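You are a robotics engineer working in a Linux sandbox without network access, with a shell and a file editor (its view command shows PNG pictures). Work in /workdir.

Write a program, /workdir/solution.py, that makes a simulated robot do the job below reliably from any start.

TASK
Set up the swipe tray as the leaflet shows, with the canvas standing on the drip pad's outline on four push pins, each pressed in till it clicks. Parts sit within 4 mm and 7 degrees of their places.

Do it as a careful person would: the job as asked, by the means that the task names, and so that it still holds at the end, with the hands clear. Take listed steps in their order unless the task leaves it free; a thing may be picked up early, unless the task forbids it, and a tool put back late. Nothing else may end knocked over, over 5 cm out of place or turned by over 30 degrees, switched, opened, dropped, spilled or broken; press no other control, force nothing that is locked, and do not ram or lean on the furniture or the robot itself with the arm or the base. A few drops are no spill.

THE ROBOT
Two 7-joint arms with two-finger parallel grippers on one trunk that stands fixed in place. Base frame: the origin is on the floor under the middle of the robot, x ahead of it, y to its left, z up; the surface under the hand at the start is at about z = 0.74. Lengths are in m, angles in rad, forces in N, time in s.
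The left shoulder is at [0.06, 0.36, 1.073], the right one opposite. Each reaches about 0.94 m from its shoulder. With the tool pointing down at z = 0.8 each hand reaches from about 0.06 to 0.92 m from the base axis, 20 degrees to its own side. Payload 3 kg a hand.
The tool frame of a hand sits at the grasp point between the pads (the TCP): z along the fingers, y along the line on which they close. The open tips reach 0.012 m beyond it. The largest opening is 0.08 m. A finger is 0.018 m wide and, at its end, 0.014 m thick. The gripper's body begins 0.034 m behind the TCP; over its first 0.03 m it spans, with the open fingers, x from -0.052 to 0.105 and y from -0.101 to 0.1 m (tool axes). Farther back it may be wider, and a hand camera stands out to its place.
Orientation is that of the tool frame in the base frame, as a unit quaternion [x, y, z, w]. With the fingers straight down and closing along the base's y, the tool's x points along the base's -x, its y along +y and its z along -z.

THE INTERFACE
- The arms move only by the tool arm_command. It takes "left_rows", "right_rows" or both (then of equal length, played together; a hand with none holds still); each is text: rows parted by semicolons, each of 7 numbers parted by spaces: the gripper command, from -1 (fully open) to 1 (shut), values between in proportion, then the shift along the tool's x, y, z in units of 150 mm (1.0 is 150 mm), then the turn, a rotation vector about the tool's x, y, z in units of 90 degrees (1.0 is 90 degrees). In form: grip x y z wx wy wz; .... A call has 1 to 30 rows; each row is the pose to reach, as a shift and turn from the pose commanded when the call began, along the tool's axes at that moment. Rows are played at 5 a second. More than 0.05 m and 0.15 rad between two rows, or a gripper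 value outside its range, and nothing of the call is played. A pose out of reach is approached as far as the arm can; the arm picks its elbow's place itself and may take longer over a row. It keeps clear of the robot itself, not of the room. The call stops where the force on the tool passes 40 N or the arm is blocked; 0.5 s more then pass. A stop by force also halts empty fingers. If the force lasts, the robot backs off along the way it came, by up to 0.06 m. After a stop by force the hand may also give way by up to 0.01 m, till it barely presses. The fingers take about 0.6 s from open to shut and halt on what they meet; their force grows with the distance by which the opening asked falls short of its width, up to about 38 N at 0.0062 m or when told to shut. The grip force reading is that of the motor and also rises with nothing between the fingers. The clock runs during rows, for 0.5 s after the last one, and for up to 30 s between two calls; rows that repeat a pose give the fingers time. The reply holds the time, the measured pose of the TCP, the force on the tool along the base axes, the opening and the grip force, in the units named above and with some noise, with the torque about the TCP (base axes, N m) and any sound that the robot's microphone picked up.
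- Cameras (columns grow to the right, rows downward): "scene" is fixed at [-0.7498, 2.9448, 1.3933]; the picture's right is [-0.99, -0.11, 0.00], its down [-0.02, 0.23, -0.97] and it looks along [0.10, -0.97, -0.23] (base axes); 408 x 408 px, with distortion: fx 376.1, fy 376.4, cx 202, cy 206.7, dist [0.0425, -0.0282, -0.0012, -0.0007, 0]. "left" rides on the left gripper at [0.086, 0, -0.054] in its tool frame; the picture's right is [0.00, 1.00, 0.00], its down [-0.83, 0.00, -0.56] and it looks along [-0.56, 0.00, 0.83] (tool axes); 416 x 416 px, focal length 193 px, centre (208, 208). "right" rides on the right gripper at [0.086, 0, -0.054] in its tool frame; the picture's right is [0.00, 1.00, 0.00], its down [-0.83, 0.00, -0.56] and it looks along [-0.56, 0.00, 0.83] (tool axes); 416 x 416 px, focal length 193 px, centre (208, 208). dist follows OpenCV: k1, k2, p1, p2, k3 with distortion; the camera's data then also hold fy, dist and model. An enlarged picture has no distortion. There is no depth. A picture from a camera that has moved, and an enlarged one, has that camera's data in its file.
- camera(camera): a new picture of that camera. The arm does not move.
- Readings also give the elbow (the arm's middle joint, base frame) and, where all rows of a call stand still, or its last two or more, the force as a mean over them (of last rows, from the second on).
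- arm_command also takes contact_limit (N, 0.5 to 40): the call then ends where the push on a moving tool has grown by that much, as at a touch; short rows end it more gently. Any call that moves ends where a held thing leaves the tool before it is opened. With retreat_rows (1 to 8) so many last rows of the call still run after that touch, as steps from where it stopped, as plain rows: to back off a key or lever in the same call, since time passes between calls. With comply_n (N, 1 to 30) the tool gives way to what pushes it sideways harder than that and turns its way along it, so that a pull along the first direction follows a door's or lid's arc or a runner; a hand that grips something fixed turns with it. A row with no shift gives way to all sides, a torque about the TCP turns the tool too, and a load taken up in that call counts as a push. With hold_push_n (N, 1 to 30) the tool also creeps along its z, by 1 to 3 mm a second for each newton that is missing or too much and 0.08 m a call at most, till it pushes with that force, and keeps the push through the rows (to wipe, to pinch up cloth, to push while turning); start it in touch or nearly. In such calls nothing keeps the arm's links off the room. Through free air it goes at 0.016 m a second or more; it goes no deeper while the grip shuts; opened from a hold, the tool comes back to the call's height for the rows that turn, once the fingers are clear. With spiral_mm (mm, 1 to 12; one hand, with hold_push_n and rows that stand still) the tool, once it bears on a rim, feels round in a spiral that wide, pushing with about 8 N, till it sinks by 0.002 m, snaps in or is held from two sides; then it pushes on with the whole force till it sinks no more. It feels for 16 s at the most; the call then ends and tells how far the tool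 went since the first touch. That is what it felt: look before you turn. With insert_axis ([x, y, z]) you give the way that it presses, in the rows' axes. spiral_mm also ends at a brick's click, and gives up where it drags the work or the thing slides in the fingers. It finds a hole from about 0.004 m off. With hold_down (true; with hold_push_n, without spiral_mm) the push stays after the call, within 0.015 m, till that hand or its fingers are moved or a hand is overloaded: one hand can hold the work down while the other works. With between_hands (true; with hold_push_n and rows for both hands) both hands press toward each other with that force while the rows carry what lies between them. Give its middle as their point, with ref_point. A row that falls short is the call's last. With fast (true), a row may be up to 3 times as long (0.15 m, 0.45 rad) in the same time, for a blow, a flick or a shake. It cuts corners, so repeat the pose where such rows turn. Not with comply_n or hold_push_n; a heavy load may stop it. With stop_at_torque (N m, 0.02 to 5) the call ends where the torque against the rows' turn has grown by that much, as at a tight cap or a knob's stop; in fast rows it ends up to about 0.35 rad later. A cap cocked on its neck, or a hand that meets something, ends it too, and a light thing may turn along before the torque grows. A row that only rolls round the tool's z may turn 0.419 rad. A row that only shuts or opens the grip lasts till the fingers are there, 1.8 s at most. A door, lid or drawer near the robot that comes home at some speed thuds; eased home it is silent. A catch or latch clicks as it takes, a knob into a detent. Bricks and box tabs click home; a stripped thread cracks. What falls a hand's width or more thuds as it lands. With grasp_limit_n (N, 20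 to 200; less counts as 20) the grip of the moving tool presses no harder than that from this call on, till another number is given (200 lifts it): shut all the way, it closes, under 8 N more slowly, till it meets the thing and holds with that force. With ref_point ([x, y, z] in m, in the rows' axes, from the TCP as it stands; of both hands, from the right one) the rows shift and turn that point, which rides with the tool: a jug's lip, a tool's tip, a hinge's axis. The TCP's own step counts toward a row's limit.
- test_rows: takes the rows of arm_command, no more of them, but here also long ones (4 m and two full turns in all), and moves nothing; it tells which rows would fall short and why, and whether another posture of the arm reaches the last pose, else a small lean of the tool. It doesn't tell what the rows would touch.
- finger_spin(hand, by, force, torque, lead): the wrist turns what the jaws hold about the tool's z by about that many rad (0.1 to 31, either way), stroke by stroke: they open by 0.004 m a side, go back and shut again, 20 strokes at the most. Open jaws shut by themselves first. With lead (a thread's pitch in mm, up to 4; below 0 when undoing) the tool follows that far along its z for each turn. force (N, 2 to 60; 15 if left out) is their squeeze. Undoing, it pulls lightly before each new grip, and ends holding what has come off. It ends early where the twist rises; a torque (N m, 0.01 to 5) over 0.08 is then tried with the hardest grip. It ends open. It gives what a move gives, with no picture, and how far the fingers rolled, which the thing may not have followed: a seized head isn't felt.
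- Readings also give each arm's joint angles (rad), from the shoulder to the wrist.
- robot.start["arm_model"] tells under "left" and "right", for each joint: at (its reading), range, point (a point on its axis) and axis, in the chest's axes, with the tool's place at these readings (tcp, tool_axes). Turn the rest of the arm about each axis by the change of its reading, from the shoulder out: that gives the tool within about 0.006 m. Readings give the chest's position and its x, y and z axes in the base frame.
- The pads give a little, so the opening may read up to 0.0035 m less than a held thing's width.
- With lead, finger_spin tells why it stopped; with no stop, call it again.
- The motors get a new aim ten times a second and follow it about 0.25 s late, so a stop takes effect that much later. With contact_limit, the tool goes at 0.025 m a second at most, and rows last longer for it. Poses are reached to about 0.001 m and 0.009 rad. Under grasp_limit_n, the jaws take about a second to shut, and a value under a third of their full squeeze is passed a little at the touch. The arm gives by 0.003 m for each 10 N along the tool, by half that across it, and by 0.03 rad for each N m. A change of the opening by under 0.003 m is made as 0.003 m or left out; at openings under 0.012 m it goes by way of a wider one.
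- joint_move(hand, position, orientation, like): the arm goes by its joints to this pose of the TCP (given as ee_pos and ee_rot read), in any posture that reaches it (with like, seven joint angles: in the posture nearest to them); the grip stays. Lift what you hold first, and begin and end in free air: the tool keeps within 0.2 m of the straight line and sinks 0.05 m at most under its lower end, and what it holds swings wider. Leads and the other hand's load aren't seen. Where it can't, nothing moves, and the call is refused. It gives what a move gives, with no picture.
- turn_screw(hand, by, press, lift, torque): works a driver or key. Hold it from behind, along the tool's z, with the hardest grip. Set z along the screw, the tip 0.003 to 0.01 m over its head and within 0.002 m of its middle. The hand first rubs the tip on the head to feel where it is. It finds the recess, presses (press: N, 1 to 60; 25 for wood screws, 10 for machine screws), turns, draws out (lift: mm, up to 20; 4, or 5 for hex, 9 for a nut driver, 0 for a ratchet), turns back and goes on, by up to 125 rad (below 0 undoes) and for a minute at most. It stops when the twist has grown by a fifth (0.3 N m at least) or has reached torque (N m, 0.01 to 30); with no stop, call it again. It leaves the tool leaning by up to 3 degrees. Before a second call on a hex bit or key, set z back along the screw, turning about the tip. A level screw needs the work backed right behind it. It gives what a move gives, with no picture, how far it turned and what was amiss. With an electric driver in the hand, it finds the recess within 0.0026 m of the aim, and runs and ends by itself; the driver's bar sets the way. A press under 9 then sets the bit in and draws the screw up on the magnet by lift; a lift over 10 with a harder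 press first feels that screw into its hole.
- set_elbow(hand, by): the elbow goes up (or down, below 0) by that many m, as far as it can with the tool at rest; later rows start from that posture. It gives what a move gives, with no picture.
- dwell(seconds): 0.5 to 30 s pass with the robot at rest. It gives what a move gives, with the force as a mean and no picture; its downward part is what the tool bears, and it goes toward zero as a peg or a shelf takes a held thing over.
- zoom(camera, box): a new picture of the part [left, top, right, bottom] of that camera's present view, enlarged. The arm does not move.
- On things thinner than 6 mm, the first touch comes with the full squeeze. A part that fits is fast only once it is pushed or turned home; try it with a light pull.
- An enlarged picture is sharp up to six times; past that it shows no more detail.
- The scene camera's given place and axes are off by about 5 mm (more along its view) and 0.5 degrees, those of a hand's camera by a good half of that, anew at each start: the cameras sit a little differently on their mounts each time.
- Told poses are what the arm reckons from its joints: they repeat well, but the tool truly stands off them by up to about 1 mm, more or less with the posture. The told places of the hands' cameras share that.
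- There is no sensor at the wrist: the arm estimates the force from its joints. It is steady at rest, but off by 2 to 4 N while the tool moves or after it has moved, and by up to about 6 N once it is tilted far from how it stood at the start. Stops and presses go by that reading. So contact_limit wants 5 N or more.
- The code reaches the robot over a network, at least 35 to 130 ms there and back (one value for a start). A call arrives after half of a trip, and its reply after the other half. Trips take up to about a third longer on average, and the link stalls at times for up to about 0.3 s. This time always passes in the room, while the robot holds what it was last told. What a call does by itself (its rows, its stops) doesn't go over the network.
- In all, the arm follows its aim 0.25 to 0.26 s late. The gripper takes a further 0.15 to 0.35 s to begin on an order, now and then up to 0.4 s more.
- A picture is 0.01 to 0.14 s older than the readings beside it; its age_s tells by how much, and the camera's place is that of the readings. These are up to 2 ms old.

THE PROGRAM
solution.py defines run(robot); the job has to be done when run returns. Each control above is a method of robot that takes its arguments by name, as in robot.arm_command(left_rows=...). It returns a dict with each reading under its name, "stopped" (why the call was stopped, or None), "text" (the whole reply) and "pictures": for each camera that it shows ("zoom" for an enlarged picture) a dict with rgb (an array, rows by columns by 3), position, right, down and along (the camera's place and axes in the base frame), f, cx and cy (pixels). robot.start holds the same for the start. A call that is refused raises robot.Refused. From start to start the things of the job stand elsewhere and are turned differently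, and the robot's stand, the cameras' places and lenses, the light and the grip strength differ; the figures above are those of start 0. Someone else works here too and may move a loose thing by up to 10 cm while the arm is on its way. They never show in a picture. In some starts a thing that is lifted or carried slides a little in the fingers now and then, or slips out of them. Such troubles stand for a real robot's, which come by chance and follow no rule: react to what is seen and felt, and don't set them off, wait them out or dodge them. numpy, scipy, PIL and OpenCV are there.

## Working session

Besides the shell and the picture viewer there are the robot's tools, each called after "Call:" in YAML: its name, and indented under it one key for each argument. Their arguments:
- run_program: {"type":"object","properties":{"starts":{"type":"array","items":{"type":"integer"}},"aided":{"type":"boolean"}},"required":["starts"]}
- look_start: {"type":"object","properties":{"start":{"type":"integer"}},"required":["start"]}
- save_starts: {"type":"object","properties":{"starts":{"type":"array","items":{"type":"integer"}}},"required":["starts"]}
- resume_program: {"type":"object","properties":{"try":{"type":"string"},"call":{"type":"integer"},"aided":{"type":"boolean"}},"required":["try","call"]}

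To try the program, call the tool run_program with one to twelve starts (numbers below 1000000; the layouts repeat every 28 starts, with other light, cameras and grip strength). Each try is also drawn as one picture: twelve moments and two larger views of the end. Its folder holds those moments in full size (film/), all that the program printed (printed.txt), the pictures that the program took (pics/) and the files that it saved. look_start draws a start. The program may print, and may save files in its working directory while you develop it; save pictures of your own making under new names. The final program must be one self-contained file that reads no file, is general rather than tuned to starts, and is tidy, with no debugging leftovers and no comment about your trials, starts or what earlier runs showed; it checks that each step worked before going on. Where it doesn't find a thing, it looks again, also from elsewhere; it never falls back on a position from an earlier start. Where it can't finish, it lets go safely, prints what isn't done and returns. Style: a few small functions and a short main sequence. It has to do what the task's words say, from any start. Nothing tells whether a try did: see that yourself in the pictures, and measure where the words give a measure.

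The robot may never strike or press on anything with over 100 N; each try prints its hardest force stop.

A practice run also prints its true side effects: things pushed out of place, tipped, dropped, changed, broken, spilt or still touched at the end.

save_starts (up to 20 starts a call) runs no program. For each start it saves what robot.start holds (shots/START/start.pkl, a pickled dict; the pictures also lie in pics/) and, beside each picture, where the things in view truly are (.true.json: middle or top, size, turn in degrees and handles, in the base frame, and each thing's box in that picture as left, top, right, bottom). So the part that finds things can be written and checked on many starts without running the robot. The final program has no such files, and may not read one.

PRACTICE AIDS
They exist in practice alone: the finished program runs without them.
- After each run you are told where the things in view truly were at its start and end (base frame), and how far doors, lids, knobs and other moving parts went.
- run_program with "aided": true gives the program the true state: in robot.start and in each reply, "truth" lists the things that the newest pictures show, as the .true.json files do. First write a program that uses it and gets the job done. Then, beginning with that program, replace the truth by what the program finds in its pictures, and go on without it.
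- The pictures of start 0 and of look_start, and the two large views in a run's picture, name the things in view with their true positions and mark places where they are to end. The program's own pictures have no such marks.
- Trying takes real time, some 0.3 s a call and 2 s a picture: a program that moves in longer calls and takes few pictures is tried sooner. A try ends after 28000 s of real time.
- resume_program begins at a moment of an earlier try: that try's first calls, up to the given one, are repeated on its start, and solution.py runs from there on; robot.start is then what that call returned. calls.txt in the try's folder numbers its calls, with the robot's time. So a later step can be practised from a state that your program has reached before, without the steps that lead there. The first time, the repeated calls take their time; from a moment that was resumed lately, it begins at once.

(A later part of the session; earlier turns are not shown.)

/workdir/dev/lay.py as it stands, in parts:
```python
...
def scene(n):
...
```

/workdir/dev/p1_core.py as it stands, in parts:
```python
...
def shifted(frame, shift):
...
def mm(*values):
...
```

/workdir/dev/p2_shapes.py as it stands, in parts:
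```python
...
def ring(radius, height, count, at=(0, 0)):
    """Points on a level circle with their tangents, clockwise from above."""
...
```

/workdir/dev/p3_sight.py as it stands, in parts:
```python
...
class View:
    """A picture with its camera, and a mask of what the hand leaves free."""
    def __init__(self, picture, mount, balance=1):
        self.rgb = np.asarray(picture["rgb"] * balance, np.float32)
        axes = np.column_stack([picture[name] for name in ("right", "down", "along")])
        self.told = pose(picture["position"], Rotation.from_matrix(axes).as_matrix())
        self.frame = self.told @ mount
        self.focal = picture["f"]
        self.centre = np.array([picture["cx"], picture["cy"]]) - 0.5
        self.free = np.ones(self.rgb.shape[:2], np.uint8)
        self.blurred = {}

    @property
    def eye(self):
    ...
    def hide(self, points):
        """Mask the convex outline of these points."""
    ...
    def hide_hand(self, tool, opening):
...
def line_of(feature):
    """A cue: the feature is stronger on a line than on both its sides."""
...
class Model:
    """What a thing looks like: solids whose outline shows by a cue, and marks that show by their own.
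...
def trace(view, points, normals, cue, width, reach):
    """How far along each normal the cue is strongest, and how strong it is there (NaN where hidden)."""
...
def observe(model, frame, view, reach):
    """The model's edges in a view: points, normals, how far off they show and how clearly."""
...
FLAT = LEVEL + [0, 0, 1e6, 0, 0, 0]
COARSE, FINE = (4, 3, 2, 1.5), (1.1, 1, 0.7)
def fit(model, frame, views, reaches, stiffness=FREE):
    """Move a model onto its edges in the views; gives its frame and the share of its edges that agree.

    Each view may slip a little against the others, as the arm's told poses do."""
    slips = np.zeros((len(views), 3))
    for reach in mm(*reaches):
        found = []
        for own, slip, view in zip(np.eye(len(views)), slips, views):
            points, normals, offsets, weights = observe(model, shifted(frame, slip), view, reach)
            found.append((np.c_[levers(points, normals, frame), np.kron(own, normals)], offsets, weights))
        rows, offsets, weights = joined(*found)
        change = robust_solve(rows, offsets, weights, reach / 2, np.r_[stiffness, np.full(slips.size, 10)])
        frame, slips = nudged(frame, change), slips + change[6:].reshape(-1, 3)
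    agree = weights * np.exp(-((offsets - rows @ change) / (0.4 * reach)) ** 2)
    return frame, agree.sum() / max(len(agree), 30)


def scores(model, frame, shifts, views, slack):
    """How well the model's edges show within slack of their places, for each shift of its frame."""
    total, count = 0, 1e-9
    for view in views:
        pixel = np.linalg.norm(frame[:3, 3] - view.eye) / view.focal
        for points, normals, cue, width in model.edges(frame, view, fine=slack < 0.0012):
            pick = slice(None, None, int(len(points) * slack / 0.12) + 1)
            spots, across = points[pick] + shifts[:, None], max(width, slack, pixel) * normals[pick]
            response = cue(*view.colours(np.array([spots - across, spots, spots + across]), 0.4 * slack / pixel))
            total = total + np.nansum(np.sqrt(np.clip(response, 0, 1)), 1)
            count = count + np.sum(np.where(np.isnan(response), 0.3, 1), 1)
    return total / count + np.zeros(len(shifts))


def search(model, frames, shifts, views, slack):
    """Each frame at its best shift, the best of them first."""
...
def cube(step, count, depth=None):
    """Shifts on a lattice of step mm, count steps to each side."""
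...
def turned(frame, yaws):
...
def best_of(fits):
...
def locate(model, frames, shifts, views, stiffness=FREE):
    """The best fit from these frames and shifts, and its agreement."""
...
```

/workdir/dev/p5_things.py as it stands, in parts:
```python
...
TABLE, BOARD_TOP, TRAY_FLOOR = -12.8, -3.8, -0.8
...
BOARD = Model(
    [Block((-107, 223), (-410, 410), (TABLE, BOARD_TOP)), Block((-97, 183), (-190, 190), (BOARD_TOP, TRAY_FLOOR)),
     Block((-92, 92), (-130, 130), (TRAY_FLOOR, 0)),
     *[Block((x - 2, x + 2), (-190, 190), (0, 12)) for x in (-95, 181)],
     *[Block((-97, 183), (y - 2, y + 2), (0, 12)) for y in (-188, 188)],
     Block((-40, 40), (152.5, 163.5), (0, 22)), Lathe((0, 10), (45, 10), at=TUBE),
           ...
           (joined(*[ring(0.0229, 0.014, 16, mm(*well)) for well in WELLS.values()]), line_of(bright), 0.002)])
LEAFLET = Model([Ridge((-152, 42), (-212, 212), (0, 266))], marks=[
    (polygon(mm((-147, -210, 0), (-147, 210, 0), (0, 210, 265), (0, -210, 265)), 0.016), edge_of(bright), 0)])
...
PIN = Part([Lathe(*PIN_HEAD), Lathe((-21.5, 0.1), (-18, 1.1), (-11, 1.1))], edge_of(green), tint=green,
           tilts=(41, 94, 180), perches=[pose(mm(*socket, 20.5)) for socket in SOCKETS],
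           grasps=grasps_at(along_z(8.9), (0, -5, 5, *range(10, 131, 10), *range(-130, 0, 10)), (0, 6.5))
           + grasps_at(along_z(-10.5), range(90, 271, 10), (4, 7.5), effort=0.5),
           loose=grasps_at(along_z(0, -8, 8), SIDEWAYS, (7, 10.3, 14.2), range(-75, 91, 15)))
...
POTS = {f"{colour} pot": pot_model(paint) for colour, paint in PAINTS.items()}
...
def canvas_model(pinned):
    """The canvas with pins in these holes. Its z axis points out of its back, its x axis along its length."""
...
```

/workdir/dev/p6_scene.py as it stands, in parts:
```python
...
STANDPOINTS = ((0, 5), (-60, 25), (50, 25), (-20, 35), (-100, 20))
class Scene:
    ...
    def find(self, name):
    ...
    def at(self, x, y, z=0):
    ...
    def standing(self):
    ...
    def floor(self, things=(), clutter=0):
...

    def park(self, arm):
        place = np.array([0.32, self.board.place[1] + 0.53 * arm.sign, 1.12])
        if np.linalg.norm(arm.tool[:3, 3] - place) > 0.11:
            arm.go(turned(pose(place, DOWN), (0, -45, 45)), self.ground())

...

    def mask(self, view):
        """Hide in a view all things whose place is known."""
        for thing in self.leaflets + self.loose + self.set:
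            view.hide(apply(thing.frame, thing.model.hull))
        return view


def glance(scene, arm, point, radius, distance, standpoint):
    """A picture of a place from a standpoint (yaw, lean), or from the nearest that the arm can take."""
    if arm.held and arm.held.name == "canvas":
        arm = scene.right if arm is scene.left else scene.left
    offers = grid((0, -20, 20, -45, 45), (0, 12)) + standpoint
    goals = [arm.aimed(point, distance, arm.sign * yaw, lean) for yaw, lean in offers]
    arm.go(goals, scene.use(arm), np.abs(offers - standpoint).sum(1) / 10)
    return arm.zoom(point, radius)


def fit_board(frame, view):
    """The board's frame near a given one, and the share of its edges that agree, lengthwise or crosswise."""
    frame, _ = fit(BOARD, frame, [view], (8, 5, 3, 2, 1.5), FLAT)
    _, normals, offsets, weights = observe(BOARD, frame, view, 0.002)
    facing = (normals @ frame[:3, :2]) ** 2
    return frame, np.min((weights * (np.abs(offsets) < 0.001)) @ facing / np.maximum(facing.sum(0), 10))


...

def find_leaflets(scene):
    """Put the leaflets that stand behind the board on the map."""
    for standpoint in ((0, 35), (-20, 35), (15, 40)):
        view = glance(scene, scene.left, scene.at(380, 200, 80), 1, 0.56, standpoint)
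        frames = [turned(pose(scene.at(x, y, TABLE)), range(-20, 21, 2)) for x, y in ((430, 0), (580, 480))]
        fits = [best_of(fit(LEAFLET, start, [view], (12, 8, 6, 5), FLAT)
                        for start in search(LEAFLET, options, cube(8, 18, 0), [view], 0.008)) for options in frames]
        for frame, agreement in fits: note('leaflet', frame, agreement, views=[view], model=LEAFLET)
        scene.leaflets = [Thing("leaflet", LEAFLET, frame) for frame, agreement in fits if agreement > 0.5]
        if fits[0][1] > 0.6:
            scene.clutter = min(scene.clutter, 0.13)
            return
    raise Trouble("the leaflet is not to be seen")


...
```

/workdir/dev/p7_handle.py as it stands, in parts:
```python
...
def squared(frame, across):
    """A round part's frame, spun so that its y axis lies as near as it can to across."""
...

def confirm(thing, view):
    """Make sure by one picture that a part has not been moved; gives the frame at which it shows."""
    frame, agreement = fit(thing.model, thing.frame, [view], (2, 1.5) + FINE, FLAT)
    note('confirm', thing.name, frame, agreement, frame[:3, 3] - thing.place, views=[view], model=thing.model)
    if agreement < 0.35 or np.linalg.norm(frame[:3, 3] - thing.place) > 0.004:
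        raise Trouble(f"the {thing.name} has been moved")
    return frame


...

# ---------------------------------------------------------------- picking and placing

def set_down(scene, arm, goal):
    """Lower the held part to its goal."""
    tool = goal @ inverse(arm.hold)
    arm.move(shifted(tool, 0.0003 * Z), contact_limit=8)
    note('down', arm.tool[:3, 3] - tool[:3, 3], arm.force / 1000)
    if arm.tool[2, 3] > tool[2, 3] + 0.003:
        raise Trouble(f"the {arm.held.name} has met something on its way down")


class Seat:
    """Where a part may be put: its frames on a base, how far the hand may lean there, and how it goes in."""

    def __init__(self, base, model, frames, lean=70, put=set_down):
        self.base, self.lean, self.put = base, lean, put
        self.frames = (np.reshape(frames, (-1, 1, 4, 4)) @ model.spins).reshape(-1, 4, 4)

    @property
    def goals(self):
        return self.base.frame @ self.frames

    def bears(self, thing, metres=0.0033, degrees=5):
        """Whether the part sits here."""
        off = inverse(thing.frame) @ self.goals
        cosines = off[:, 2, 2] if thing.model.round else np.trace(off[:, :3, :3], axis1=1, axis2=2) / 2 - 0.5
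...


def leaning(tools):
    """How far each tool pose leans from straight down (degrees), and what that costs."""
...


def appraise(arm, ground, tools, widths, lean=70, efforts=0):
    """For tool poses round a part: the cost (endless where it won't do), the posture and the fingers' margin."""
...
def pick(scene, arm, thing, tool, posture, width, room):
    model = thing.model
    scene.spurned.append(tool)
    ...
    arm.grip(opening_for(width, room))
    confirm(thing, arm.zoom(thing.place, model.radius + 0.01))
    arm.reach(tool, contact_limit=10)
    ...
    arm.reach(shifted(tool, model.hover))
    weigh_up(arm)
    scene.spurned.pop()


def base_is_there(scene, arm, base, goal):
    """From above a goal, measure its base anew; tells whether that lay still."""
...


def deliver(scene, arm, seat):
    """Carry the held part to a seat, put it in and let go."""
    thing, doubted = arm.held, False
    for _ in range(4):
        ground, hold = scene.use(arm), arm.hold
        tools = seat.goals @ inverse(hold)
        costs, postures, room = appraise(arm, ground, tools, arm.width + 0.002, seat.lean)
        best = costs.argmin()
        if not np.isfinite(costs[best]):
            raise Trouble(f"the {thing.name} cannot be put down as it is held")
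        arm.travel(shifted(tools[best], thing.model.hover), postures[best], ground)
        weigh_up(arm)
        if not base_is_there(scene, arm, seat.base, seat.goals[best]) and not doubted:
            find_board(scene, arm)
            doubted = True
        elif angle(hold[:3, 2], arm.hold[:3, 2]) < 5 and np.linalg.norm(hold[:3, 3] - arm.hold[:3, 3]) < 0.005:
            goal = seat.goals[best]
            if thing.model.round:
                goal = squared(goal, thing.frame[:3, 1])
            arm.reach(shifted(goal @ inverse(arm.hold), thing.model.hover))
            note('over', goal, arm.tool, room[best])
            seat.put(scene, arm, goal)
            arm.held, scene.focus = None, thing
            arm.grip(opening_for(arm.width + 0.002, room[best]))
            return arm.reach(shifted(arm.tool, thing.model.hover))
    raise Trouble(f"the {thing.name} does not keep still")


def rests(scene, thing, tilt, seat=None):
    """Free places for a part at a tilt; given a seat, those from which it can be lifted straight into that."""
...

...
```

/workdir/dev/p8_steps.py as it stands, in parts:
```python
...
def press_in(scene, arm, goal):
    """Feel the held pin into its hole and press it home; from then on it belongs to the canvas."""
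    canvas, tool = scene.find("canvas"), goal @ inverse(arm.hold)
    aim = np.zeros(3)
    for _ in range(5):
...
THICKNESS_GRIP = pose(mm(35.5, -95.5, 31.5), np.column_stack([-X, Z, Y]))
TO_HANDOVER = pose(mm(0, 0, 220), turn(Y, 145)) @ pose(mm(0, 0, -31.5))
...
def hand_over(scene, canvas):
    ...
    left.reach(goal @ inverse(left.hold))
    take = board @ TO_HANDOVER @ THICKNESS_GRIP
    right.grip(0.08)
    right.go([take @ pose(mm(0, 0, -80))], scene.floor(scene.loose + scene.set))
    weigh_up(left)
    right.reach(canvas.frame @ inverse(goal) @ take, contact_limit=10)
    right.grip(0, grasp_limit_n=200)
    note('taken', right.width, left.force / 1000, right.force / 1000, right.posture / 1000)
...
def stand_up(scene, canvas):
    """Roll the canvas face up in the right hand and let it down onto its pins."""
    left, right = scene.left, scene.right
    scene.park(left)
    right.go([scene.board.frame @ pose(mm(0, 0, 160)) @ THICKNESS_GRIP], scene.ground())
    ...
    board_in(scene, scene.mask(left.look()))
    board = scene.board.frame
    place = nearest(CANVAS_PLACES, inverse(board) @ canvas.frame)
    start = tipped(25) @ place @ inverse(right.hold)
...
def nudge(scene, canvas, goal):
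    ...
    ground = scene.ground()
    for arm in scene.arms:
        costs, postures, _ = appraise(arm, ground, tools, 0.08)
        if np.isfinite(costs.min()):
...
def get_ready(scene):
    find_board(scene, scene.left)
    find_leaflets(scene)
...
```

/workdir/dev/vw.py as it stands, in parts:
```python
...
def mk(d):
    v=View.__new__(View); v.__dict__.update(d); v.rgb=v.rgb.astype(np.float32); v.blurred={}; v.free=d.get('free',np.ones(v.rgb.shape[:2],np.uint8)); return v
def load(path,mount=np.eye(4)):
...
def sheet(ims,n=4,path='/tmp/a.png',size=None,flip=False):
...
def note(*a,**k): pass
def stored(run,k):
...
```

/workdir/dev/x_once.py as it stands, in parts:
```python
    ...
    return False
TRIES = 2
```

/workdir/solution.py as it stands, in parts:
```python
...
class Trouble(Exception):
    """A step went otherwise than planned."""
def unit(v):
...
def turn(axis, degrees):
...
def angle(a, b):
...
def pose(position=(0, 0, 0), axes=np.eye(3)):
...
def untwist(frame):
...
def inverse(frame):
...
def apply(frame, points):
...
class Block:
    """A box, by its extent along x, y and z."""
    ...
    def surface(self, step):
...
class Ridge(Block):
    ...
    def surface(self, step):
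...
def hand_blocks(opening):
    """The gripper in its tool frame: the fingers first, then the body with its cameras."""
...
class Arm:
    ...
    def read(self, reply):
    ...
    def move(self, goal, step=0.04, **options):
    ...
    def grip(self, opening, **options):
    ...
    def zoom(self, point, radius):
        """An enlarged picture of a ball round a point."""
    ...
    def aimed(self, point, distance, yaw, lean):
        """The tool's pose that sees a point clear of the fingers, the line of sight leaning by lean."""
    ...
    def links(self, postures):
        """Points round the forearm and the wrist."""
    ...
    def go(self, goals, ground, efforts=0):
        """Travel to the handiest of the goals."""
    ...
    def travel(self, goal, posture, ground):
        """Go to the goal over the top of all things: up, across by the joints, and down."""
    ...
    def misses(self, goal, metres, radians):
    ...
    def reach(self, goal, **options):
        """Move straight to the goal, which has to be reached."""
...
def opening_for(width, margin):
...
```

```bash
cd /workdir; python3 dev/lg.py 020 'STEP|TROUBLE|REFUSED|plan.*[0-9]$|inspect|gripped|down|stopped|heard'
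```

```text
== 020_start0
c397 STEP put_in white pot 0 0.8219
c402 inspect white pot [516.8 -282.8 771.1 t0 y8] 0.7177 [-1.5 -1.4 -0.3] #0
c407 gripped right white pot [516.4 -283.0 791.1 t179.8 d112 y-44] [0.2 -0.4 20.0 t179.9 d45 y-44] 0.04999 0.0491 4
c414 down [0.0 0.3 0.1] [1.7 1.5 1.1]
c421 inspect white pot [619.6 114.5 775.2 t0 y5] 0.6285 [-1.2 -1.3 0.6] #5
c421 STEP put_in copper pot 0 4.567
c426 inspect copper pot [750.2 -364.9 760.1 t79.5 d-3 y37] 0.639 [-2.2 6.5 -1.4] #6
c432 gripped right copper pot [770.6 -366.2 768.4 t170.6 d175 y-3] [-18.8 0.1 11.6 t109.9 d-0 y0] 0.04999 0.0486 2
c446 down [-0.8 0.0 0.8] [3.0 0.1 1.6]
c452 inspect copper pot [534.8 -331.2 770.7 t80.6 d150 y-60] 0.6315 [1.4 0.4 -0.6] #14
c457 gripped right copper pot [514.5 -319.6 777.6 t139.4 d-29 y-29] [13.3 0.0 20.5 t140.0 d-179 y-179] 0.04999 0.0486 2
c473     arm_command ['stopped in row 2 (right hand): the force on the tool changed by as muc']
c473 down [-0.6 0.1 14.0] [1.1 0.0 -1.4]
c473 TROUBLE the copper pot has met something on its way down set_down:1176 < deliver:1301 < advance:1362 < install:1373 < put_in:1585 < persist:1699
c478 STEP put_in copper pot 1 13.14
c490     arm_command ['stopped in row 2 (right hand): the force on the tool changed by as muc']
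c490 down [-0.4 -2.0 1.0] [0.8 -0.8 2.1]
c497 inspect copper pot [620.1 55.2 775.5 t0 y36] 0.7076 [-2.1 -0.7 0.1] #28
c502 gripped left copper pot [620.4 55.0 795.3 t179.9 d-112 y135] [0.3 -0.0 19.8 t179.9 d118 y135] 0.04999 0.0486 4
c516 down [0.3 -0.3 0.8] [0.2 0.8 0.2]
c522 inspect copper pot [620.4 53.6 775.1 t0 y-46] 0.7146 [-0.2 -0.0 -0.1] #36
c522 STEP put_in teal pot 0 22.49
c527 inspect teal pot [608.9 -361.7 770.9 t0 y-29] 0.7911 [-6.6 -1.0 -0.5] #37
c534 gripped right teal pot [609.2 -362.0 791.0 t179.6 d108 y-180] [0.2 0.2 20.1 t179.9 d27 y180] 0.04999 0.0486 4
c542 down [-0.2 -0.7 -0.5] [2.1 0.3 3.5]
c549 inspect teal pot [620.1 -6.3 775.2 t0 y26] 0.7023 [-0.2 -1.1 1.2] #42
c549 STEP put_in navy pot 0 26.16
c554 inspect navy pot [398.7 -298.8 771.0 t0.5 d-26 y5] 0.7969 [-4.4 -3.0 -0.5] #43
c559 gripped right navy pot [398.2 -299.0 791.0 t179.7 d-175 y-44] [0.3 -0.6 20.0 t179.7 d8 y-44] 0.04999 0.0486 4
c568 down [0.0 -0.0 0.3] [1.3 1.4 0.4]
c575 inspect navy pot [620.6 -65.0 775.4 t0 y-5] 0.7065 [-1.3 -0.8 0.6] #48
c575 STEP put_in umber pot 0 30.93
c580 inspect umber pot [520.1 -419.1 771.1 t0 y26] 0.8009 [-5.4 -0.9 -0.4] #49
c585 gripped right umber pot [519.8 -419.1 791.2 t179.6 d-19 y-75] [0.0 -0.2 20.1 t179.7 d-24 y-75] 0.04999 0.0486 4
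c594 down [-0.6 0.3 0.5] [2.4 1.3 1.5]
c601 inspect umber pot [619.0 -125.4 775.2 t0 y14] 0.6973 [-1.0 -1.3 0.2] #54
c601 STEP put_in yellow pot 0 35.19
c606 inspect yellow pot [398.7 -486.0 761.0 t80.6 d-85 y-106] 0.5734 [-4.4 -2.9 -1.5] #55
c611 gripped right yellow pot [400.4 -505.5 764.0 t139.4 d95 y94] [12.9 -0.0 15.1 t140.0 d-179 y179] 0.04999 0.0488 2
c620 down [0.2 -0.0 0.4] [1.0 1.3 -0.2]
c626 inspect yellow pot [620.5 -183.9 775.1 t0 y-28] 0.7189 [-0.3 1.4 0.2] #60
c626 STEP put_in card 0 39.59
c630 inspect card [667.7 -299.2 786.1 t2.8 d-11 y0] 0.631 [1.9 1.4 -0.7] #61
c635 gripped right card [669.0 -279.4 816.2 t174.8 d-120 y-89] [17.4 -0.0 31.6 t175.0 d-0 y-89] 0.007 0.008 2
c644     arm_command ['stopped in row 2 (right hand): the force on the tool changed by as muc']
c644 down [0.4 0.6 22.7] [4.0 -0.1 0.2]
c644 TROUBLE the card has met something on its way down set_down:1176 < deliver:1301 < advance:1362 < install:1373 < put_in:1585 < persist:1699
c655 STEP put_in card 1 43.88
c661     arm_command ['stopped in row 2 (right hand): the force on the tool changed by as muc']
c661 down [-0.1 0.2 4.1] [1.3 0.2 2.3]
c661 TROUBLE the card has met something on its way down set_down:1176 < deliver:1301 < advance:1362 < install:1373 < put_in:1585 < persist:1699
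c661 STEP put_in stylus 0 44.31
c666 inspect stylus [665.8 -395.7 813.4 t1.7 d-94 y-1] 0.4537 [2.2 1.0 -0.6] #72
c669     arm_command ['stopped in row 3 (right hand): the force on the tool passed its limit ']
c669 TROUBLE the right hand was held up reach:640 < travel:628 < pick:1249 < advance:1358 < install:1373 < put_in:1585 < persist:1699
c682 STEP put_in stylus 1 47.72
c686 inspect stylus [667.4 -396.0 813.7 t3.7 d-41 y-3] 0.4481 [3.7 1.9 -0.3] #76
c686 TROUBLE the stylus is not where it was inspect:1132 < install:1370 < put_in:1585 < persist:1699
```

```bash
cd /workdir; python3 dev/lg.py 020 'in hand|over|base|plan' 426 497;  python3 dev/lg.py 020 'in hand|over|base|plan|confirm' 626 661
```

```text
== 020_start0
c426 plan copper pot 0 right inf
c426 plan copper pot 0 left inf
c426 plan copper pot 1 right 6.401
c426 plan copper pot 1 left inf
c434 in hand copper pot [-18.9 0.7 10.4 t107.2 d-1 y0] 0.8056 0.8056 [-1.2 -0.6 0.4 -14.8 48.1 0.2] 0.0486 #8
c438 in hand copper pot [-19.2 0.0 10.2 t107.2 d-0 y180] 0.7166 0.7166 [0.4 -0.6 0.3 -1.1 1.1 -0.0] 0.0486 #9
c439 base [480.5 -35.3 752.8 t0 y-0.3] 0.1003 [-1.3 0.0 -0.0] #10
c443 in hand copper pot [-19.0 -0.0 10.2 t106.5 d-0 y-180] 0.7984 0.7984 [0.0 -0.1 0.6 -14.2 -13.5 0.1] 0.0486 #12
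c444 base [479.6 -33.3 752.8 t0 y-0.7] 0.1703 [-3.1 -2.3 -0.0] #13
c445 over [534.3 -331.6 770.4 t80.0 d150 y-29] [517.6 -320.4 828.9 t173.5 d-30 y149] 8
c452 plan copper pot 0 right 5.835
c452 plan copper pot 0 left 5.57
c459 in hand copper pot [10.5 0.3 19.5 t143.9 d-178 y-179] 0.6397 0.6397 [1.5 0.3 2.5 9.6 -69.0 -0.4] 0.0486 #16
c463 in hand copper pot [10.4 0.1 19.5 t144.7 d179 y180] 0.6728 0.6728 [1.4 -0.2 -0.0 -18.4 -14.2 0.2] 0.0486 #17
c464 base [477.4 -32.4 752.8 t0 y-0.5] 0.267 [-0.6 -2.3 -0.0] #18
c470 in hand copper pot [10.5 0.3 19.6 t143.5 d-179 y180] 0.6536 0.6536 [1.4 0.2 -0.3 7.9 20.9 0.0] 0.0486 #20
c471 base [478.8 -34.5 752.8 t0 y0.0] 0.3549 [0.1 -2.4 0.0] #21
c472 over [622.2 58.0 774.5 t0 y120] [623.5 56.4 846.4 t143.6 d120 y-59] 8
c481 in hand copper pot [10.6 0.3 19.3 t142.5 d-179 y180] 0.6645 0.6645 [1.1 -0.0 0.0 5.9 17.6 0.1] 0.0486 #23
c482 base [476.9 -35.4 752.8 t0 y-0.1] 0 [-0.0 -0.0 -0.0] #24
c487 in hand copper pot [10.3 0.1 20.6 t139.9 d-179 y180] 0.5914 0.6714 [2.2 -0.2 -1.0 -6.4 46.0 0.0] 0.0486 #26
c488 base [479.1 -32.0 752.8 t0 y0.0] 0 [-0.0 -0.0 -0.0] #27
c489 over [622.6 58.1 774.5 t0 y135] [625.0 55.3 846.2 t139.4 d135 y-44] 4
c497 plan copper pot 0 left 2.494
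== 020_start0
c630 plan card 0 right 2.481
c633 confirm card [666.9 -300.5 786.1 t2.8 d-11 y0] 0.5656 [-0.8 -1.3 0.0] #62
c637 in hand card [20.5 0.8 30.7 t177.4 d-13 y-90] 0.6293 0.6293 [-0.8 -3.0 1.1 -42.8 10.6 9.5] 0.008 #63
c641 in hand card [23.0 -0.3 29.2 t177.4 d10 y-89] 0.5754 0.6935 [1.1 -3.7 3.3 1.0 -18.9 -9.2] 0.008 #64
c642 base [476.8 -34.2 752.8 t0 y0.1] 0.903 [-2.1 0.5 -0.0] #65
c643 over [476.5 123.8 789.6 t0 y90] [453.1 123.2 870.4 t177.6 d-10 y0] 8
c658 in hand card [21.1 0.1 31.9 t178.5 d-172 y-90] 0.6788 0.6788 [-0.4 0.6 -1.2 -70.7 11.4 0.1] 0.008 #70
c659 base [471.0 -33.8 752.8 t0 y-0.4] 0.4942 [-2.1 2.3 0.0] #71
c660 over [472.2 124.1 789.6 t0 y-90] [494.5 123.1 872.2 t178.6 d-5 y179] 8
```

```bash
cd /workdir; python3 - <<'E'
from dev.vw import *
ims=[]
for k in (72,61,64,65):
    d=stored('020',k)
    for v in d['views']:
        ims.append(big(v,d['model'],d['frame'],2)[::-1,::-1])
sheet(ims,3,size=560)
E
```

```text
(no output)
```

View /tmp/a.png

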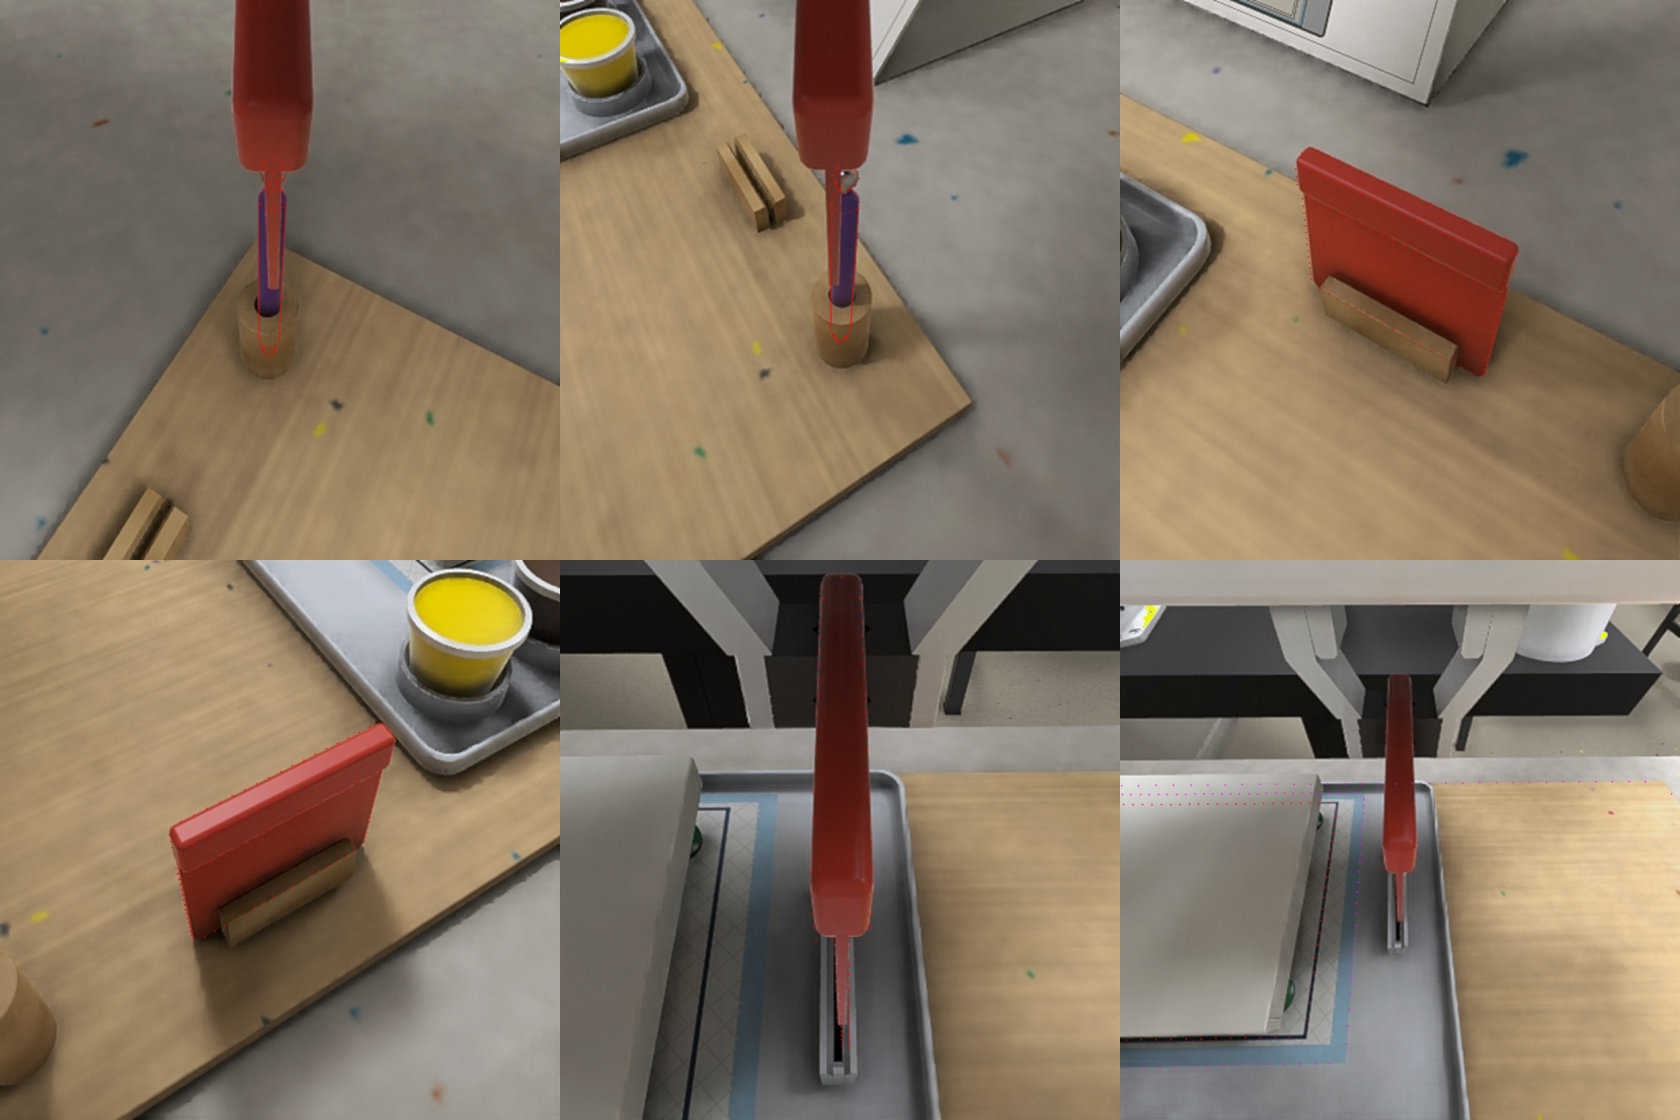

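```bash
cd /workdir; python3 - <<'E'
from dev.vw import *
def refit(model, frame, view, reaches):
    frame, a = fit(model, frame, [view], reaches, FLAT)
    _, normals, offsets, weights = observe(model, frame, view, 0.002)
    facing = (normals @ ring(1, 0, 24)[0].T) ** 2
    return frame, a, np.min(((weights * (np.abs(offsets) < 0.001)) @ facing+4) / (facing.sum(0)+4))
for run in ('017','018','020'):
    for l in open(glob.glob(f'runs/{run}*')[0]+'/log.txt'):
        if ' confirm ' in l:
            k=int(l.split('#')[1]); d=stored(run,k); name=d['args'][1]
            m=d['model'] or POTS.get(name)
            if name=='canvas' and run!='020': m=canvas_model(())
            f,a,b=refit(m,d['frame'],d['views'][0],(2,1.5)+FINE)
            o=[refit(m,shifted(d['frame'],s),d['views'][0],(2,1.5)+FINE)[1:] for s in mm((20,0,0),(0,20,0),(-30,0,0),(0,-30,0))]
            print(run,k,name,'%.2f %.2f'%(a,b),'moved',np.round(np.max(o,0),2))
E
```

```text
017 10 canvas 0.73 0.84 moved [0.49 0.27]
017 16 pin 0.75 0.96 moved [0.38 0.24]
017 21 pin 0.81 0.93 moved [0.35 0.43]
017 24 canvas 0.64 0.49 moved [0.38 0.46]
017 27 pin 0.61 0.75 moved [0.26 0.18]
017 32 pin 0.78 0.93 moved [0.25 0.17]
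017 35 canvas 0.57 0.83 moved [0.37 0.4 ]
017 38 pin 0.83 0.94 moved [0.26 0.22]
017 43 pin 0.70 0.56 moved [0.23 0.16]
017 50 pin 0.76 0.94 moved [0.41 0.41]
017 53 canvas 0.66 0.92 moved [0.49 0.49]
017 56 pin 0.63 0.72 moved [0.32 0.12]
018 10 canvas 0.78 0.85 moved [0.51 0.27]
018 16 pin 0.69 0.83 moved [0.34 0.21]
018 21 pin 0.82 0.98 moved [0.31 0.18]
018 24 canvas 0.70 0.77 moved [0.46 0.45]
018 27 pin 0.77 0.80 moved [0.22 0.16]
018 32 pin 0.77 0.89 moved [0.23 0.19]
018 35 canvas 0.58 0.86 moved [0.35 0.38]
018 38 pin 0.72 0.91 moved [0.26 0.19]
018 43 pin 0.69 0.61 moved [0.21 0.16]
018 50 pin 0.80 0.95 moved [0.39 0.47]
018 53 canvas 0.64 0.88 moved [0.38 0.41]
018 56 pin 0.16 0.10 moved [0.25 0.19]
018 60 pin 0.53 0.72 moved [0.27 0.13]
018 67 pin 0.68 0.83 moved [0.21 0.16]
018 74 pin 0.82 0.92 moved [0.26 0.18]
018 77 canvas 0.71 0.95 moved [0.5  0.46]
018 80 canvas 0.53 0.44 moved [0.43 0.37]
020 1 white pot 0.72 0.90 moved [0.13 0.23]
020 7 copper pot 0.64 0.65 moved [0.22 0.26]
020 15 copper pot 0.52 0.89 moved [0.07 0.11]
020 29 copper pot 0.73 0.80 moved [0.22 0.18]
020 38 teal pot 0.80 0.93 moved [0.17 0.34]
020 44 navy pot 0.73 0.60 moved [0.15 0.24]
020 50 umber pot 0.75 0.56 moved [0.18 0.23]
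020 56 yellow pot 0.53 0.89 moved [0.3  0.42]
020 62 card 0.57 0.96 moved [0.46 0.72]
```

```bash
cd /workdir; python3 - <<'E'
def sub(path, a, b, new):
    s=open(path).read(); i=s.index(a); j=s.index(b,i) if b else len(s); open(path,'w').write(s[:i]+new+s[j:])
def rep(path, a, new):
    s=open(path).read(); assert a in s, a; open(path,'w').write(s.replace(a,new))
open('dev/ed.py','w').write('''def sub(path, a, b, new):
    path='/workdir/dev/'+path; s=open(path).read(); i=s.index(a); j=s.index(b,i) if b else len(s); open(path,'w').write(s[:i]+new+s[j:])
def rep(path, a, new):
    path='/workdir/dev/'+path; s=open(path).read(); assert a in s, a; open(path,'w').write(s.replace(a,new))
''')
from dev.ed import *
rep('p3_sight.py','def scores(','''def refit(model, frame, view, reaches):
    """A flat fit in one view, with the agreement in the direction where the edges agree least."""
    frame, agreement = fit(model, frame, [view], reaches, FLAT)
    _, normals, offsets, weights = observe(model, frame, view, 0.002)
    facing = (normals @ ring(1, 0, 24)[0].T) ** 2
    return frame, min(agreement, *((weights * (np.abs(offsets) < 0.001)) @ facing + 4) / (facing.sum(0) + 4))


def scores(''')
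rep('p3_sight.py',"        self.blurred = {}\n\n    @property","        self.blurred, self.trust = {}, 10\n\n    @property")
rep('p3_sight.py',"np.r_[stiffness, np.full(slips.size, 10)])","np.r_[stiffness, trusts])")
rep('p3_sight.py',"    slips = np.zeros((len(views), 3))\n","    slips, trusts = np.zeros((len(views), 3)), np.repeat([view.trust for view in views], 3)\n")
rep('vw.py',"v=View.__new__(View); ","v=View.__new__(View); v.trust=10; ")
rep('p5_things.py',"LEAFLET = Model(","HOLE = Model([Block((-5, 5), (-5, 5), (-1, 0))], marks=[(ring(0.005, 0, 32), line_of(dark), 0.001)])\nLEAFLET = Model(")

sub('p6_scene.py','    def park(self, arm):','    def mask(self','''    def other(self, arm):
        return self.right if arm is self.left else self.left

    def park(self, arm):
        """Put an arm out of the way, where its camera has the board in view."""
        goals = [arm.aimed(self.at(30, 0, 60), 0.65, -arm.sign * yaw, 52) for yaw in (70, 60, 80)]
        if all(arm.misses(goal, 0.06, 0.15) for goal in goals):
            arm.go(goals, self.ground(), np.arange(3))

    def use(self, arm):
        """Make way for an arm; gives the ground for it to move over."""
        self.park(self.other(arm))
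        return self.ground()

    def watch(self, arm, point, radius):
        """A picture of a place near an arm, taken by the other one."""
        view = self.other(arm).zoom(point, radius)
        view.trust = 0.5
        view.hide_hand(arm.tool, arm.width)
        view.hide(apply(arm.tool, hand_blocks(0)[1][-1].surface(0.03)))
        view.hide(arm.links(arm.posture[None])[0])
        return view

''')
rep('p6_scene.py','''    if arm.held and arm.held.name == "canvas":
        arm = scene.right if arm is scene.left else scene.left
''','''    arm = scene.other(arm) if arm.held else arm
''')
sub('p6_scene.py','def fit_board(','def find_leaflets(','''def seek_board(old, view):
    """The board's frame in a view, however far it has been moved, and its agreement."""
    starts = search(BOARD, turned(old, range(-15, 16, 3)), cube(8, 20, 0), [view], 0.006)[:4]
    fits = [refit(BOARD, start, view, (8, 5, 3, 2, 1.5)) for start in [old] + starts]
    note('board', *best_of(fits), fits[0][1], best_of(fits)[0][:3, 3] - old[:3, 3], views=[view], model=BOARD)
    return best_of(fits)


def find_board(scene):
    """Measure the board's place; what lies on it has gone along if it was moved."""
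    old = scene.board.frame
    for standpoint in STANDPOINTS:
        frame, agreement = seek_board(old, scene.mask(glance(scene, scene.left, scene.at(50, 0), 0.35, 0.5, standpoint)))
        if agreement > 0.45:
            break
    else:
        raise Trouble("the swipe board is not to be seen")
    if np.abs(untwist(inverse(old) @ frame) * [1, 1, 1, 0, 0, 0.25]).max() > 0.004:
        for thing in scene.standing():
            if apply(thing.frame, thing.model.hull)[:, 2].min() > scene.at(0, 0, TABLE + 5)[2]:
                thing.frame = frame @ inverse(old) @ thing.frame
    scene.board.frame = frame


def board_has_moved(scene, arm):
    """Whether the other arm, from where it is parked, sees the board elsewhere or not at all."""
    old = scene.board.frame
    frame, agreement = seek_board(old, scene.mask(scene.watch(arm, scene.at(50, 0), 0.33)))
    return agreement < 0.3 or np.abs(untwist(inverse(old) @ frame) * [1, 1, 1, 0, 0, 0.2]).max() > 0.006


''')
rep('p6_scene.py','find_board(scene, scene.left)','find_board(scene)')
rep('p8_steps.py','find_board(scene, scene.left)','find_board(scene)')

sub('p7_handle.py','def confirm(','# ---------------------------------------------------------------- picking and placing','''def confirm(model, frame, view):
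    """Make sure by one picture that something has not been moved; gives the shift by which it shows off."""
    found, agreement = refit(model, frame, view, (3, 2, 1.5) + FINE)
    note('confirm', found, agreement, found[:3, 3] - frame[:3, 3], views=[view], model=model)
    if agreement < 0.4 or np.linalg.norm(found[:3, 3] - frame[:3, 3]) > 0.004:
        raise Trouble("something has been moved")
    return found[:3, 3] - frame[:3, 3]


def weigh_up(scene, arm):
    """Measure how the part lies in the fingers; tells whether it has slid."""
    thing, model, old = arm.held, arm.held.model, arm.held.frame
    if arm.width < 0.002:
        raise Trouble(f"the {thing.name} has slipped out")
    views = [arm.zoom(thing.place, model.radius + 0.012), scene.watch(arm, thing.place, model.radius + 0.012)]
    frame, agreement = fit(model, old, views, COARSE[1:] + FINE)
    first = agreement
    if agreement < 0.58:
        pivot = arm.tool[:3, 3]
        swung = [pose(pivot, turn(axis, by)) @ pose(-pivot) @ old
                 for axis in arm.tool[:3, 1:3].T for by in (*range(-40, 41, 8), -4, 4)]
        frame, agreement = best_of([(frame, agreement + 0.08), locate(model, swung, cube(3, 3), views)])
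    note('in hand', thing.name, inverse(arm.tool) @ frame, first, agreement, apply(inverse(arm.tool), frame[:3, 3]) - arm.hold[:3, 3], angle(old[:3, 2], frame[:3, 2]), arm.width, views=views, model=model, frame=frame)
    if agreement > 0.4:
        sight = unit(frame[:3, 3] - views[0].eye)
        frame = shifted(frame, np.clip((thing.place - frame[:3, 3]) @ sight, -0.0015, 0.0015) * sight)
        arm.take(thing, squared(frame, arm.tool[:3, 1]) if model.round else frame)
    return angle(old[:3, 2], thing.frame[:3, 2]) > 5 or np.linalg.norm(old[:3, 3] - thing.place) > 0.005


''')
sub('p7_handle.py','def set_down(','class Seat','''def set_down(scene, arm, goal):
    """Lower the held part to its goal; where it meets a rim, try a little to each side."""
    tool = goal @ inverse(arm.hold)
    for aside in mm((0, 0, 0), (2.5, 0, 0), (-2.5, 0, 0), (0, 2.5, 0), (0, -2.5, 0)):
        arm.move(shifted(tool, aside + (arm.tool[2, 3] - tool[2, 3]) * Z))
        arm.move(shifted(tool, aside), contact_limit=7)
        note('down', aside, arm.tool[:3, 3] - tool[:3, 3], arm.force / 1000)
        if arm.tool[2, 3] < tool[2, 3] + 0.0045:
            return
        arm.move(shifted(arm.tool, 0.006 * Z))
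    raise Trouble(f"the {arm.held.name} has met something on its way down")


''')
sub('p7_handle.py','    def bears(','def leaning(','''    def bears(self, thing, metres=0.0055, degrees=6):
        """Whether the part sits here."""
        off = inverse(thing.frame) @ self.goals
        cosines = off[:, 2, 2] if thing.model.round else np.trace(off[:, :3, :3], axis1=1, axis2=2) / 2 - 0.5
        near = (np.linalg.norm(off[:, :2, 3], axis=1) < metres) & (np.abs(off[:, 2, 3]) < 0.003)
        return np.any(near & (cosines > np.cos(np.radians(degrees))))


''')
rep('p7_handle.py','confirm(thing, arm.zoom(thing.place, model.radius + 0.01))','confirm(model, thing.frame, arm.zoom(thing.place, model.radius + 0.01))')
rep('p7_handle.py','''    weigh_up(arm)
    scene.spurned.pop()''','''    scene.spurned.pop()''')
sub('p7_handle.py','def base_is_there(','def rests(','''def deliver(scene, arm, seat):
    """Carry the held part to a seat, put it in and let go."""
    thing, sure = arm.held, seat.base is not scene.board
    for _ in range(4):
        ground = scene.use(arm)
        tools = seat.goals @ inverse(arm.hold)
        costs, postures, room = appraise(arm, ground, tools, arm.width + 0.002, seat.lean)
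        best = costs.argmin()
        if not np.isfinite(costs[best]):
            raise Trouble(f"the {thing.name} cannot be put down as it is held")
        arm.travel(shifted(tools[best], thing.model.hover), postures[best], ground)
        if not sure and board_has_moved(scene, arm):
            find_board(scene)
            sure = True
        elif not weigh_up(scene, arm):
            goal = squared(seat.goals[best], thing.frame[:3, 1]) if thing.model.round else seat.goals[best]
            arm.reach(shifted(goal @ inverse(arm.hold), thing.model.hover))
            note('over', goal, arm.tool, room[best])
            seat.put(scene, arm, goal)
            arm.held, scene.focus = None, thing
            arm.grip(opening_for(arm.width + 0.002, room[best]))
            return arm.reach(shifted(arm.tool, thing.model.hover))
    raise Trouble(f"the {thing.name} does not keep still")


''')
rep('p8_steps.py','''    canvas, tool = scene.find("canvas"), goal @ inverse(arm.hold)
''','''    canvas = scene.focus = scene.find("canvas")
    mouth = goal @ pose(mm(0, 0, -11.5))
    view = arm.zoom(mouth[:3, 3], 0.03)
    view.hide(apply(arm.held.frame, PIN.hull))
    tool = shifted(goal @ inverse(arm.hold), confirm(HOLE, mouth, view))
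''')
rep('p8_steps.py','''    take = board @ TO_HANDOVER @ THICKNESS_GRIP
    right.grip(0.08)
    right.go([take @ pose(mm(0, 0, -80))], scene.floor(scene.loose + scene.set))
    weigh_up(left)
    right.reach(canvas.frame @ inverse(goal) @ take, contact_limit=10)
''','''    weigh_up(scene, left)
    take = canvas.frame @ inverse(goal) @ board @ TO_HANDOVER @ THICKNESS_GRIP
    right.grip(0.08)
    right.go([take @ pose(mm(0, 0, -80))], scene.floor(scene.loose + scene.set))
    right.reach(take, contact_limit=10)
''')
sub('p8_steps.py','    left, right = scene.left, scene.right\n    scene.park(left)','    board = scene.board.frame\n    place','''    right = scene.right
    for look_again in (True, False):
        right.go([scene.board.frame @ pose(mm(0, 0, 160)) @ THICKNESS_GRIP], scene.use(right))
        if not (look_again and board_has_moved(scene, right)):
            break
        find_board(scene)
    weigh_up(scene, right)
''')
rep('p8_steps.py','''    for arm in scene.arms:
        if arm.held and''','''    for arm in scene.arms:
        if arm.held and''')
E
sed -i 's/    for arm in scene.arms:\n        scene.park(arm)//' dev/p9_main.py; dev/b.sh dev/x_once.py; sed -i 's/TRIES = 2/TRIES = 4/' dev/x_once.py; dev/b.sh dev/x_once.py; grep -n "board_in\|weigh_up(\|find_board(" solution.py
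```

```text
986:def find_board(scene):
1080:    find_board(scene)
1169:def weigh_up(scene, arm):
1301:            find_board(scene)
1303:        elif not weigh_up(scene, arm):
1502:    weigh_up(scene, left)
1524:        find_board(scene)
1525:    weigh_up(scene, right)
1611:    find_board(scene)
```

Call:
run_program:
  starts: [0,1,2]

```text
start 0: the program ran to its end; ended at 687 s after 395 calls; force stops 0; side effects: sw pin0 is still touched; picture: runs/021_start0/film.png
truly, at the start (base frame, m): small blank canvas middle [0.49, 0.27, 0.757], turned 0.0 degrees; white paint pot middle [0.516, -0.283, 0.771], turned 25.0 degrees; copper paint pot middle [0.749, -0.365, 0.761], turned 46.0 degrees; teal paint pot middle [0.608, -0.362, 0.771], turned -77.0 degrees; navy paint pot middle [0.398, -0.299, 0.771], turned -76.0 degrees; umber paint pot middle [0.519, -0.419, 0.771], turned 114.0 degrees; swipe card middle [0.667, -0.3, 0.787], turned 0.0 degrees; dotting stylus middle [0.665, -0.396, 0.814], turned -90.0 degrees; giant push pin middle [0.512, 0.399, 0.752], turned 14.0 degrees; giant push pin middle [0.652, 0.423, 0.752], turned 70.0 degrees; giant push pin middle [0.671, 0.253, 0.761], turned -122.0 degrees; giant push pin middle [0.719, 0.332, 0.756], turned -25.0 degrees; swipe tray middle [0.52, -0.035, 0.773], turned -90.0 degrees; swipe board middle [0.535, -0.035, 0.767], turned -90.0 degrees; swipe tray leaflet middle [0.869, -0.048, 0.873], turned -91.0 degrees
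truly, at the end (base frame, m): small blank canvas middle [0.462, -0.031, 0.767], turned 83.0 degrees; white paint pot middle [0.516, -0.283, 0.771], turned 25.0 degrees; copper paint pot middle [0.749, -0.365, 0.761], turned 46.0 degrees; teal paint pot middle [0.608, -0.362, 0.771], turned -77.0 degrees; navy paint pot middle [0.398, -0.299, 0.771], turned -76.0 degrees; umber paint pot middle [0.519, -0.419, 0.771], turned 114.0 degrees; swipe card middle [0.667, -0.3, 0.787], turned 0.0 degrees; dotting stylus middle [0.665, -0.396, 0.814], turned -90.0 degrees; giant push pin middle [0.372, 0.349, 1.205], turned 95.0 degrees; giant push pin middle [0.534, 0.047, 0.778], turned -97.0 degrees; giant push pin middle [0.512, -0.125, 0.778], turned 128.0 degrees; giant push pin middle [0.719, 0.332, 0.756], turned -25.0 degrees

start 1: the program ran to its end; ended at 54 s after 35 calls; force stops 0; side effects: none; picture: runs/021_start1/film.png
truly, at the start (base frame, m): small blank canvas middle [0.387, 0.26, 0.757], turned -76.0 degrees; white paint pot middle [0.294, -0.519, 0.762], turned 129.0 degrees; copper paint pot middle [0.405, -0.345, 0.771], turned -90.0 degrees; teal paint pot middle [0.51, -0.419, 0.771], turned 140.0 degrees; umber paint pot middle [0.413, -0.457, 0.771], turned 25.0 degrees; yellow paint pot middle [0.517, -0.54, 0.761], turned -176.0 degrees; swipe card middle [0.567, -0.35, 0.787], turned 0.0 degrees; dotting stylus middle [0.564, -0.446, 0.814], turned -90.0 degrees; giant push pin middle [0.609, 0.352, 0.756], turned 61.0 degrees; giant push pin middle [0.545, 0.243, 0.768], turned -90.0 degrees; giant push pin middle [0.662, 0.154, 0.752], turned 118.0 degrees; giant push pin middle [0.508, 0.365, 0.756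], turned 116.0 degrees; swipe tray leaflet middle [0.76, -0.135, 0.873], turned -87.0 degrees; swipe board middle [0.435, -0.085, 0.767], turned -90.0 degrees; swipe tray middle [0.42, -0.085, 0.773], turned -90.0 degrees
truly, at the end (base frame, m): small blank canvas middle [0.387, 0.26, 0.757], turned -76.0 degrees; white paint pot middle [0.294, -0.519, 0.762], turned 129.0 degrees; copper paint pot middle [0.405, -0.345, 0.771], turned -90.0 degrees; teal paint pot middle [0.51, -0.419, 0.771], turned 140.0 degrees; navy paint pot middle [0.321, -0.335, 0.771], turned 22.0 degrees; umber paint pot middle [0.413, -0.457, 0.771], turned 25.0 degrees; yellow paint pot middle [0.517, -0.54, 0.761], turned -176.0 degrees; swipe card middle [0.567, -0.35, 0.787], turned 0.0 degrees; dotting stylus middle [0.564, -0.446, 0.814], turned -90.0 degrees; giant push pin middle [0.609, 0.352, 0.756], turned 61.0 degrees; giant push pin middle [0.545, 0.243, 0.768], turned -90.0 degrees; giant push pin middle [0.662, 0.154, 0.752], turned 118.0 degrees; giant push pin middle [0.508, 0.365, 0.756], turned 116.0 degrees

start 2: the program ran to its end; ended at 66 s after 45 calls; force stops 0; side effects: none; picture: runs/021_start2/film.png
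truly, at the start (base frame, m): small blank canvas middle [0.43, 0.257, 0.757], turned 177.0 degrees; white paint pot middle [0.553, -0.274, 0.771], turned -72.0 degrees; copper paint pot middle [0.455, -0.295, 0.771], turned -90.0 degrees; teal paint pot middle [0.512, -0.364, 0.771], turned -172.0 degrees; navy paint pot middle [0.37, -0.295, 0.771], turned -90.0 degrees; umber paint pot middle [0.501, -0.496, 0.761], turned 174.0 degrees; yellow paint pot middle [0.423, -0.397, 0.771], turned 106.0 degrees; swipe card middle [0.617, -0.3, 0.787], turned 0.0 degrees; dotting stylus middle [0.614, -0.396, 0.814], turned -90.0 degrees; giant push pin middle [0.701, 0.261, 0.752], turned 10.0 degrees; giant push pin middle [0.568, 0.316, 0.761], turned -35.0 degrees; giant push pin middle [0.673, 0.021, 0.752], turned 1.0 degrees; giant push pin middle [0.633, 0.331, 0.761], turned 173.0 degrees; swipe tray middle [0.47, -0.035, 0.773], turned -90.0 degrees; swipe board middle [0.485, -0.035, 0.767], turned -90.0 degrees; swipe tray leaflet middle [0.82, -0.046, 0.873], turned -92.0 degrees
truly, at the end (base frame, m): small blank canvas middle [0.43, 0.257, 0.757], turned 177.0 degrees; white paint pot middle [0.553, -0.274, 0.771], turned -72.0 degrees; copper paint pot middle [0.455, -0.295, 0.771], turned -90.0 degrees; teal paint pot middle [0.512, -0.364, 0.771], turned -172.0 degrees; navy paint pot middle [0.37, -0.295, 0.771], turned -90.0 degrees; umber paint pot middle [0.501, -0.496, 0.761], turned 174.0 degrees; yellow paint pot middle [0.423, -0.397, 0.771], turned 106.0 degrees; swipe card middle [0.617, -0.3, 0.787], turned 0.0 degrees; dotting stylus middle [0.614, -0.396, 0.814], turned -90.0 degrees; giant push pin middle [0.701, 0.261, 0.752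], turned 10.0 degrees; giant push pin middle [0.568, 0.316, 0.761], turned -35.0 degrees; giant push pin middle [0.673, 0.021, 0.752], turned 1.0 degrees; giant push pin middle [0.633, 0.331, 0.761], turned 173.0 degrees
```

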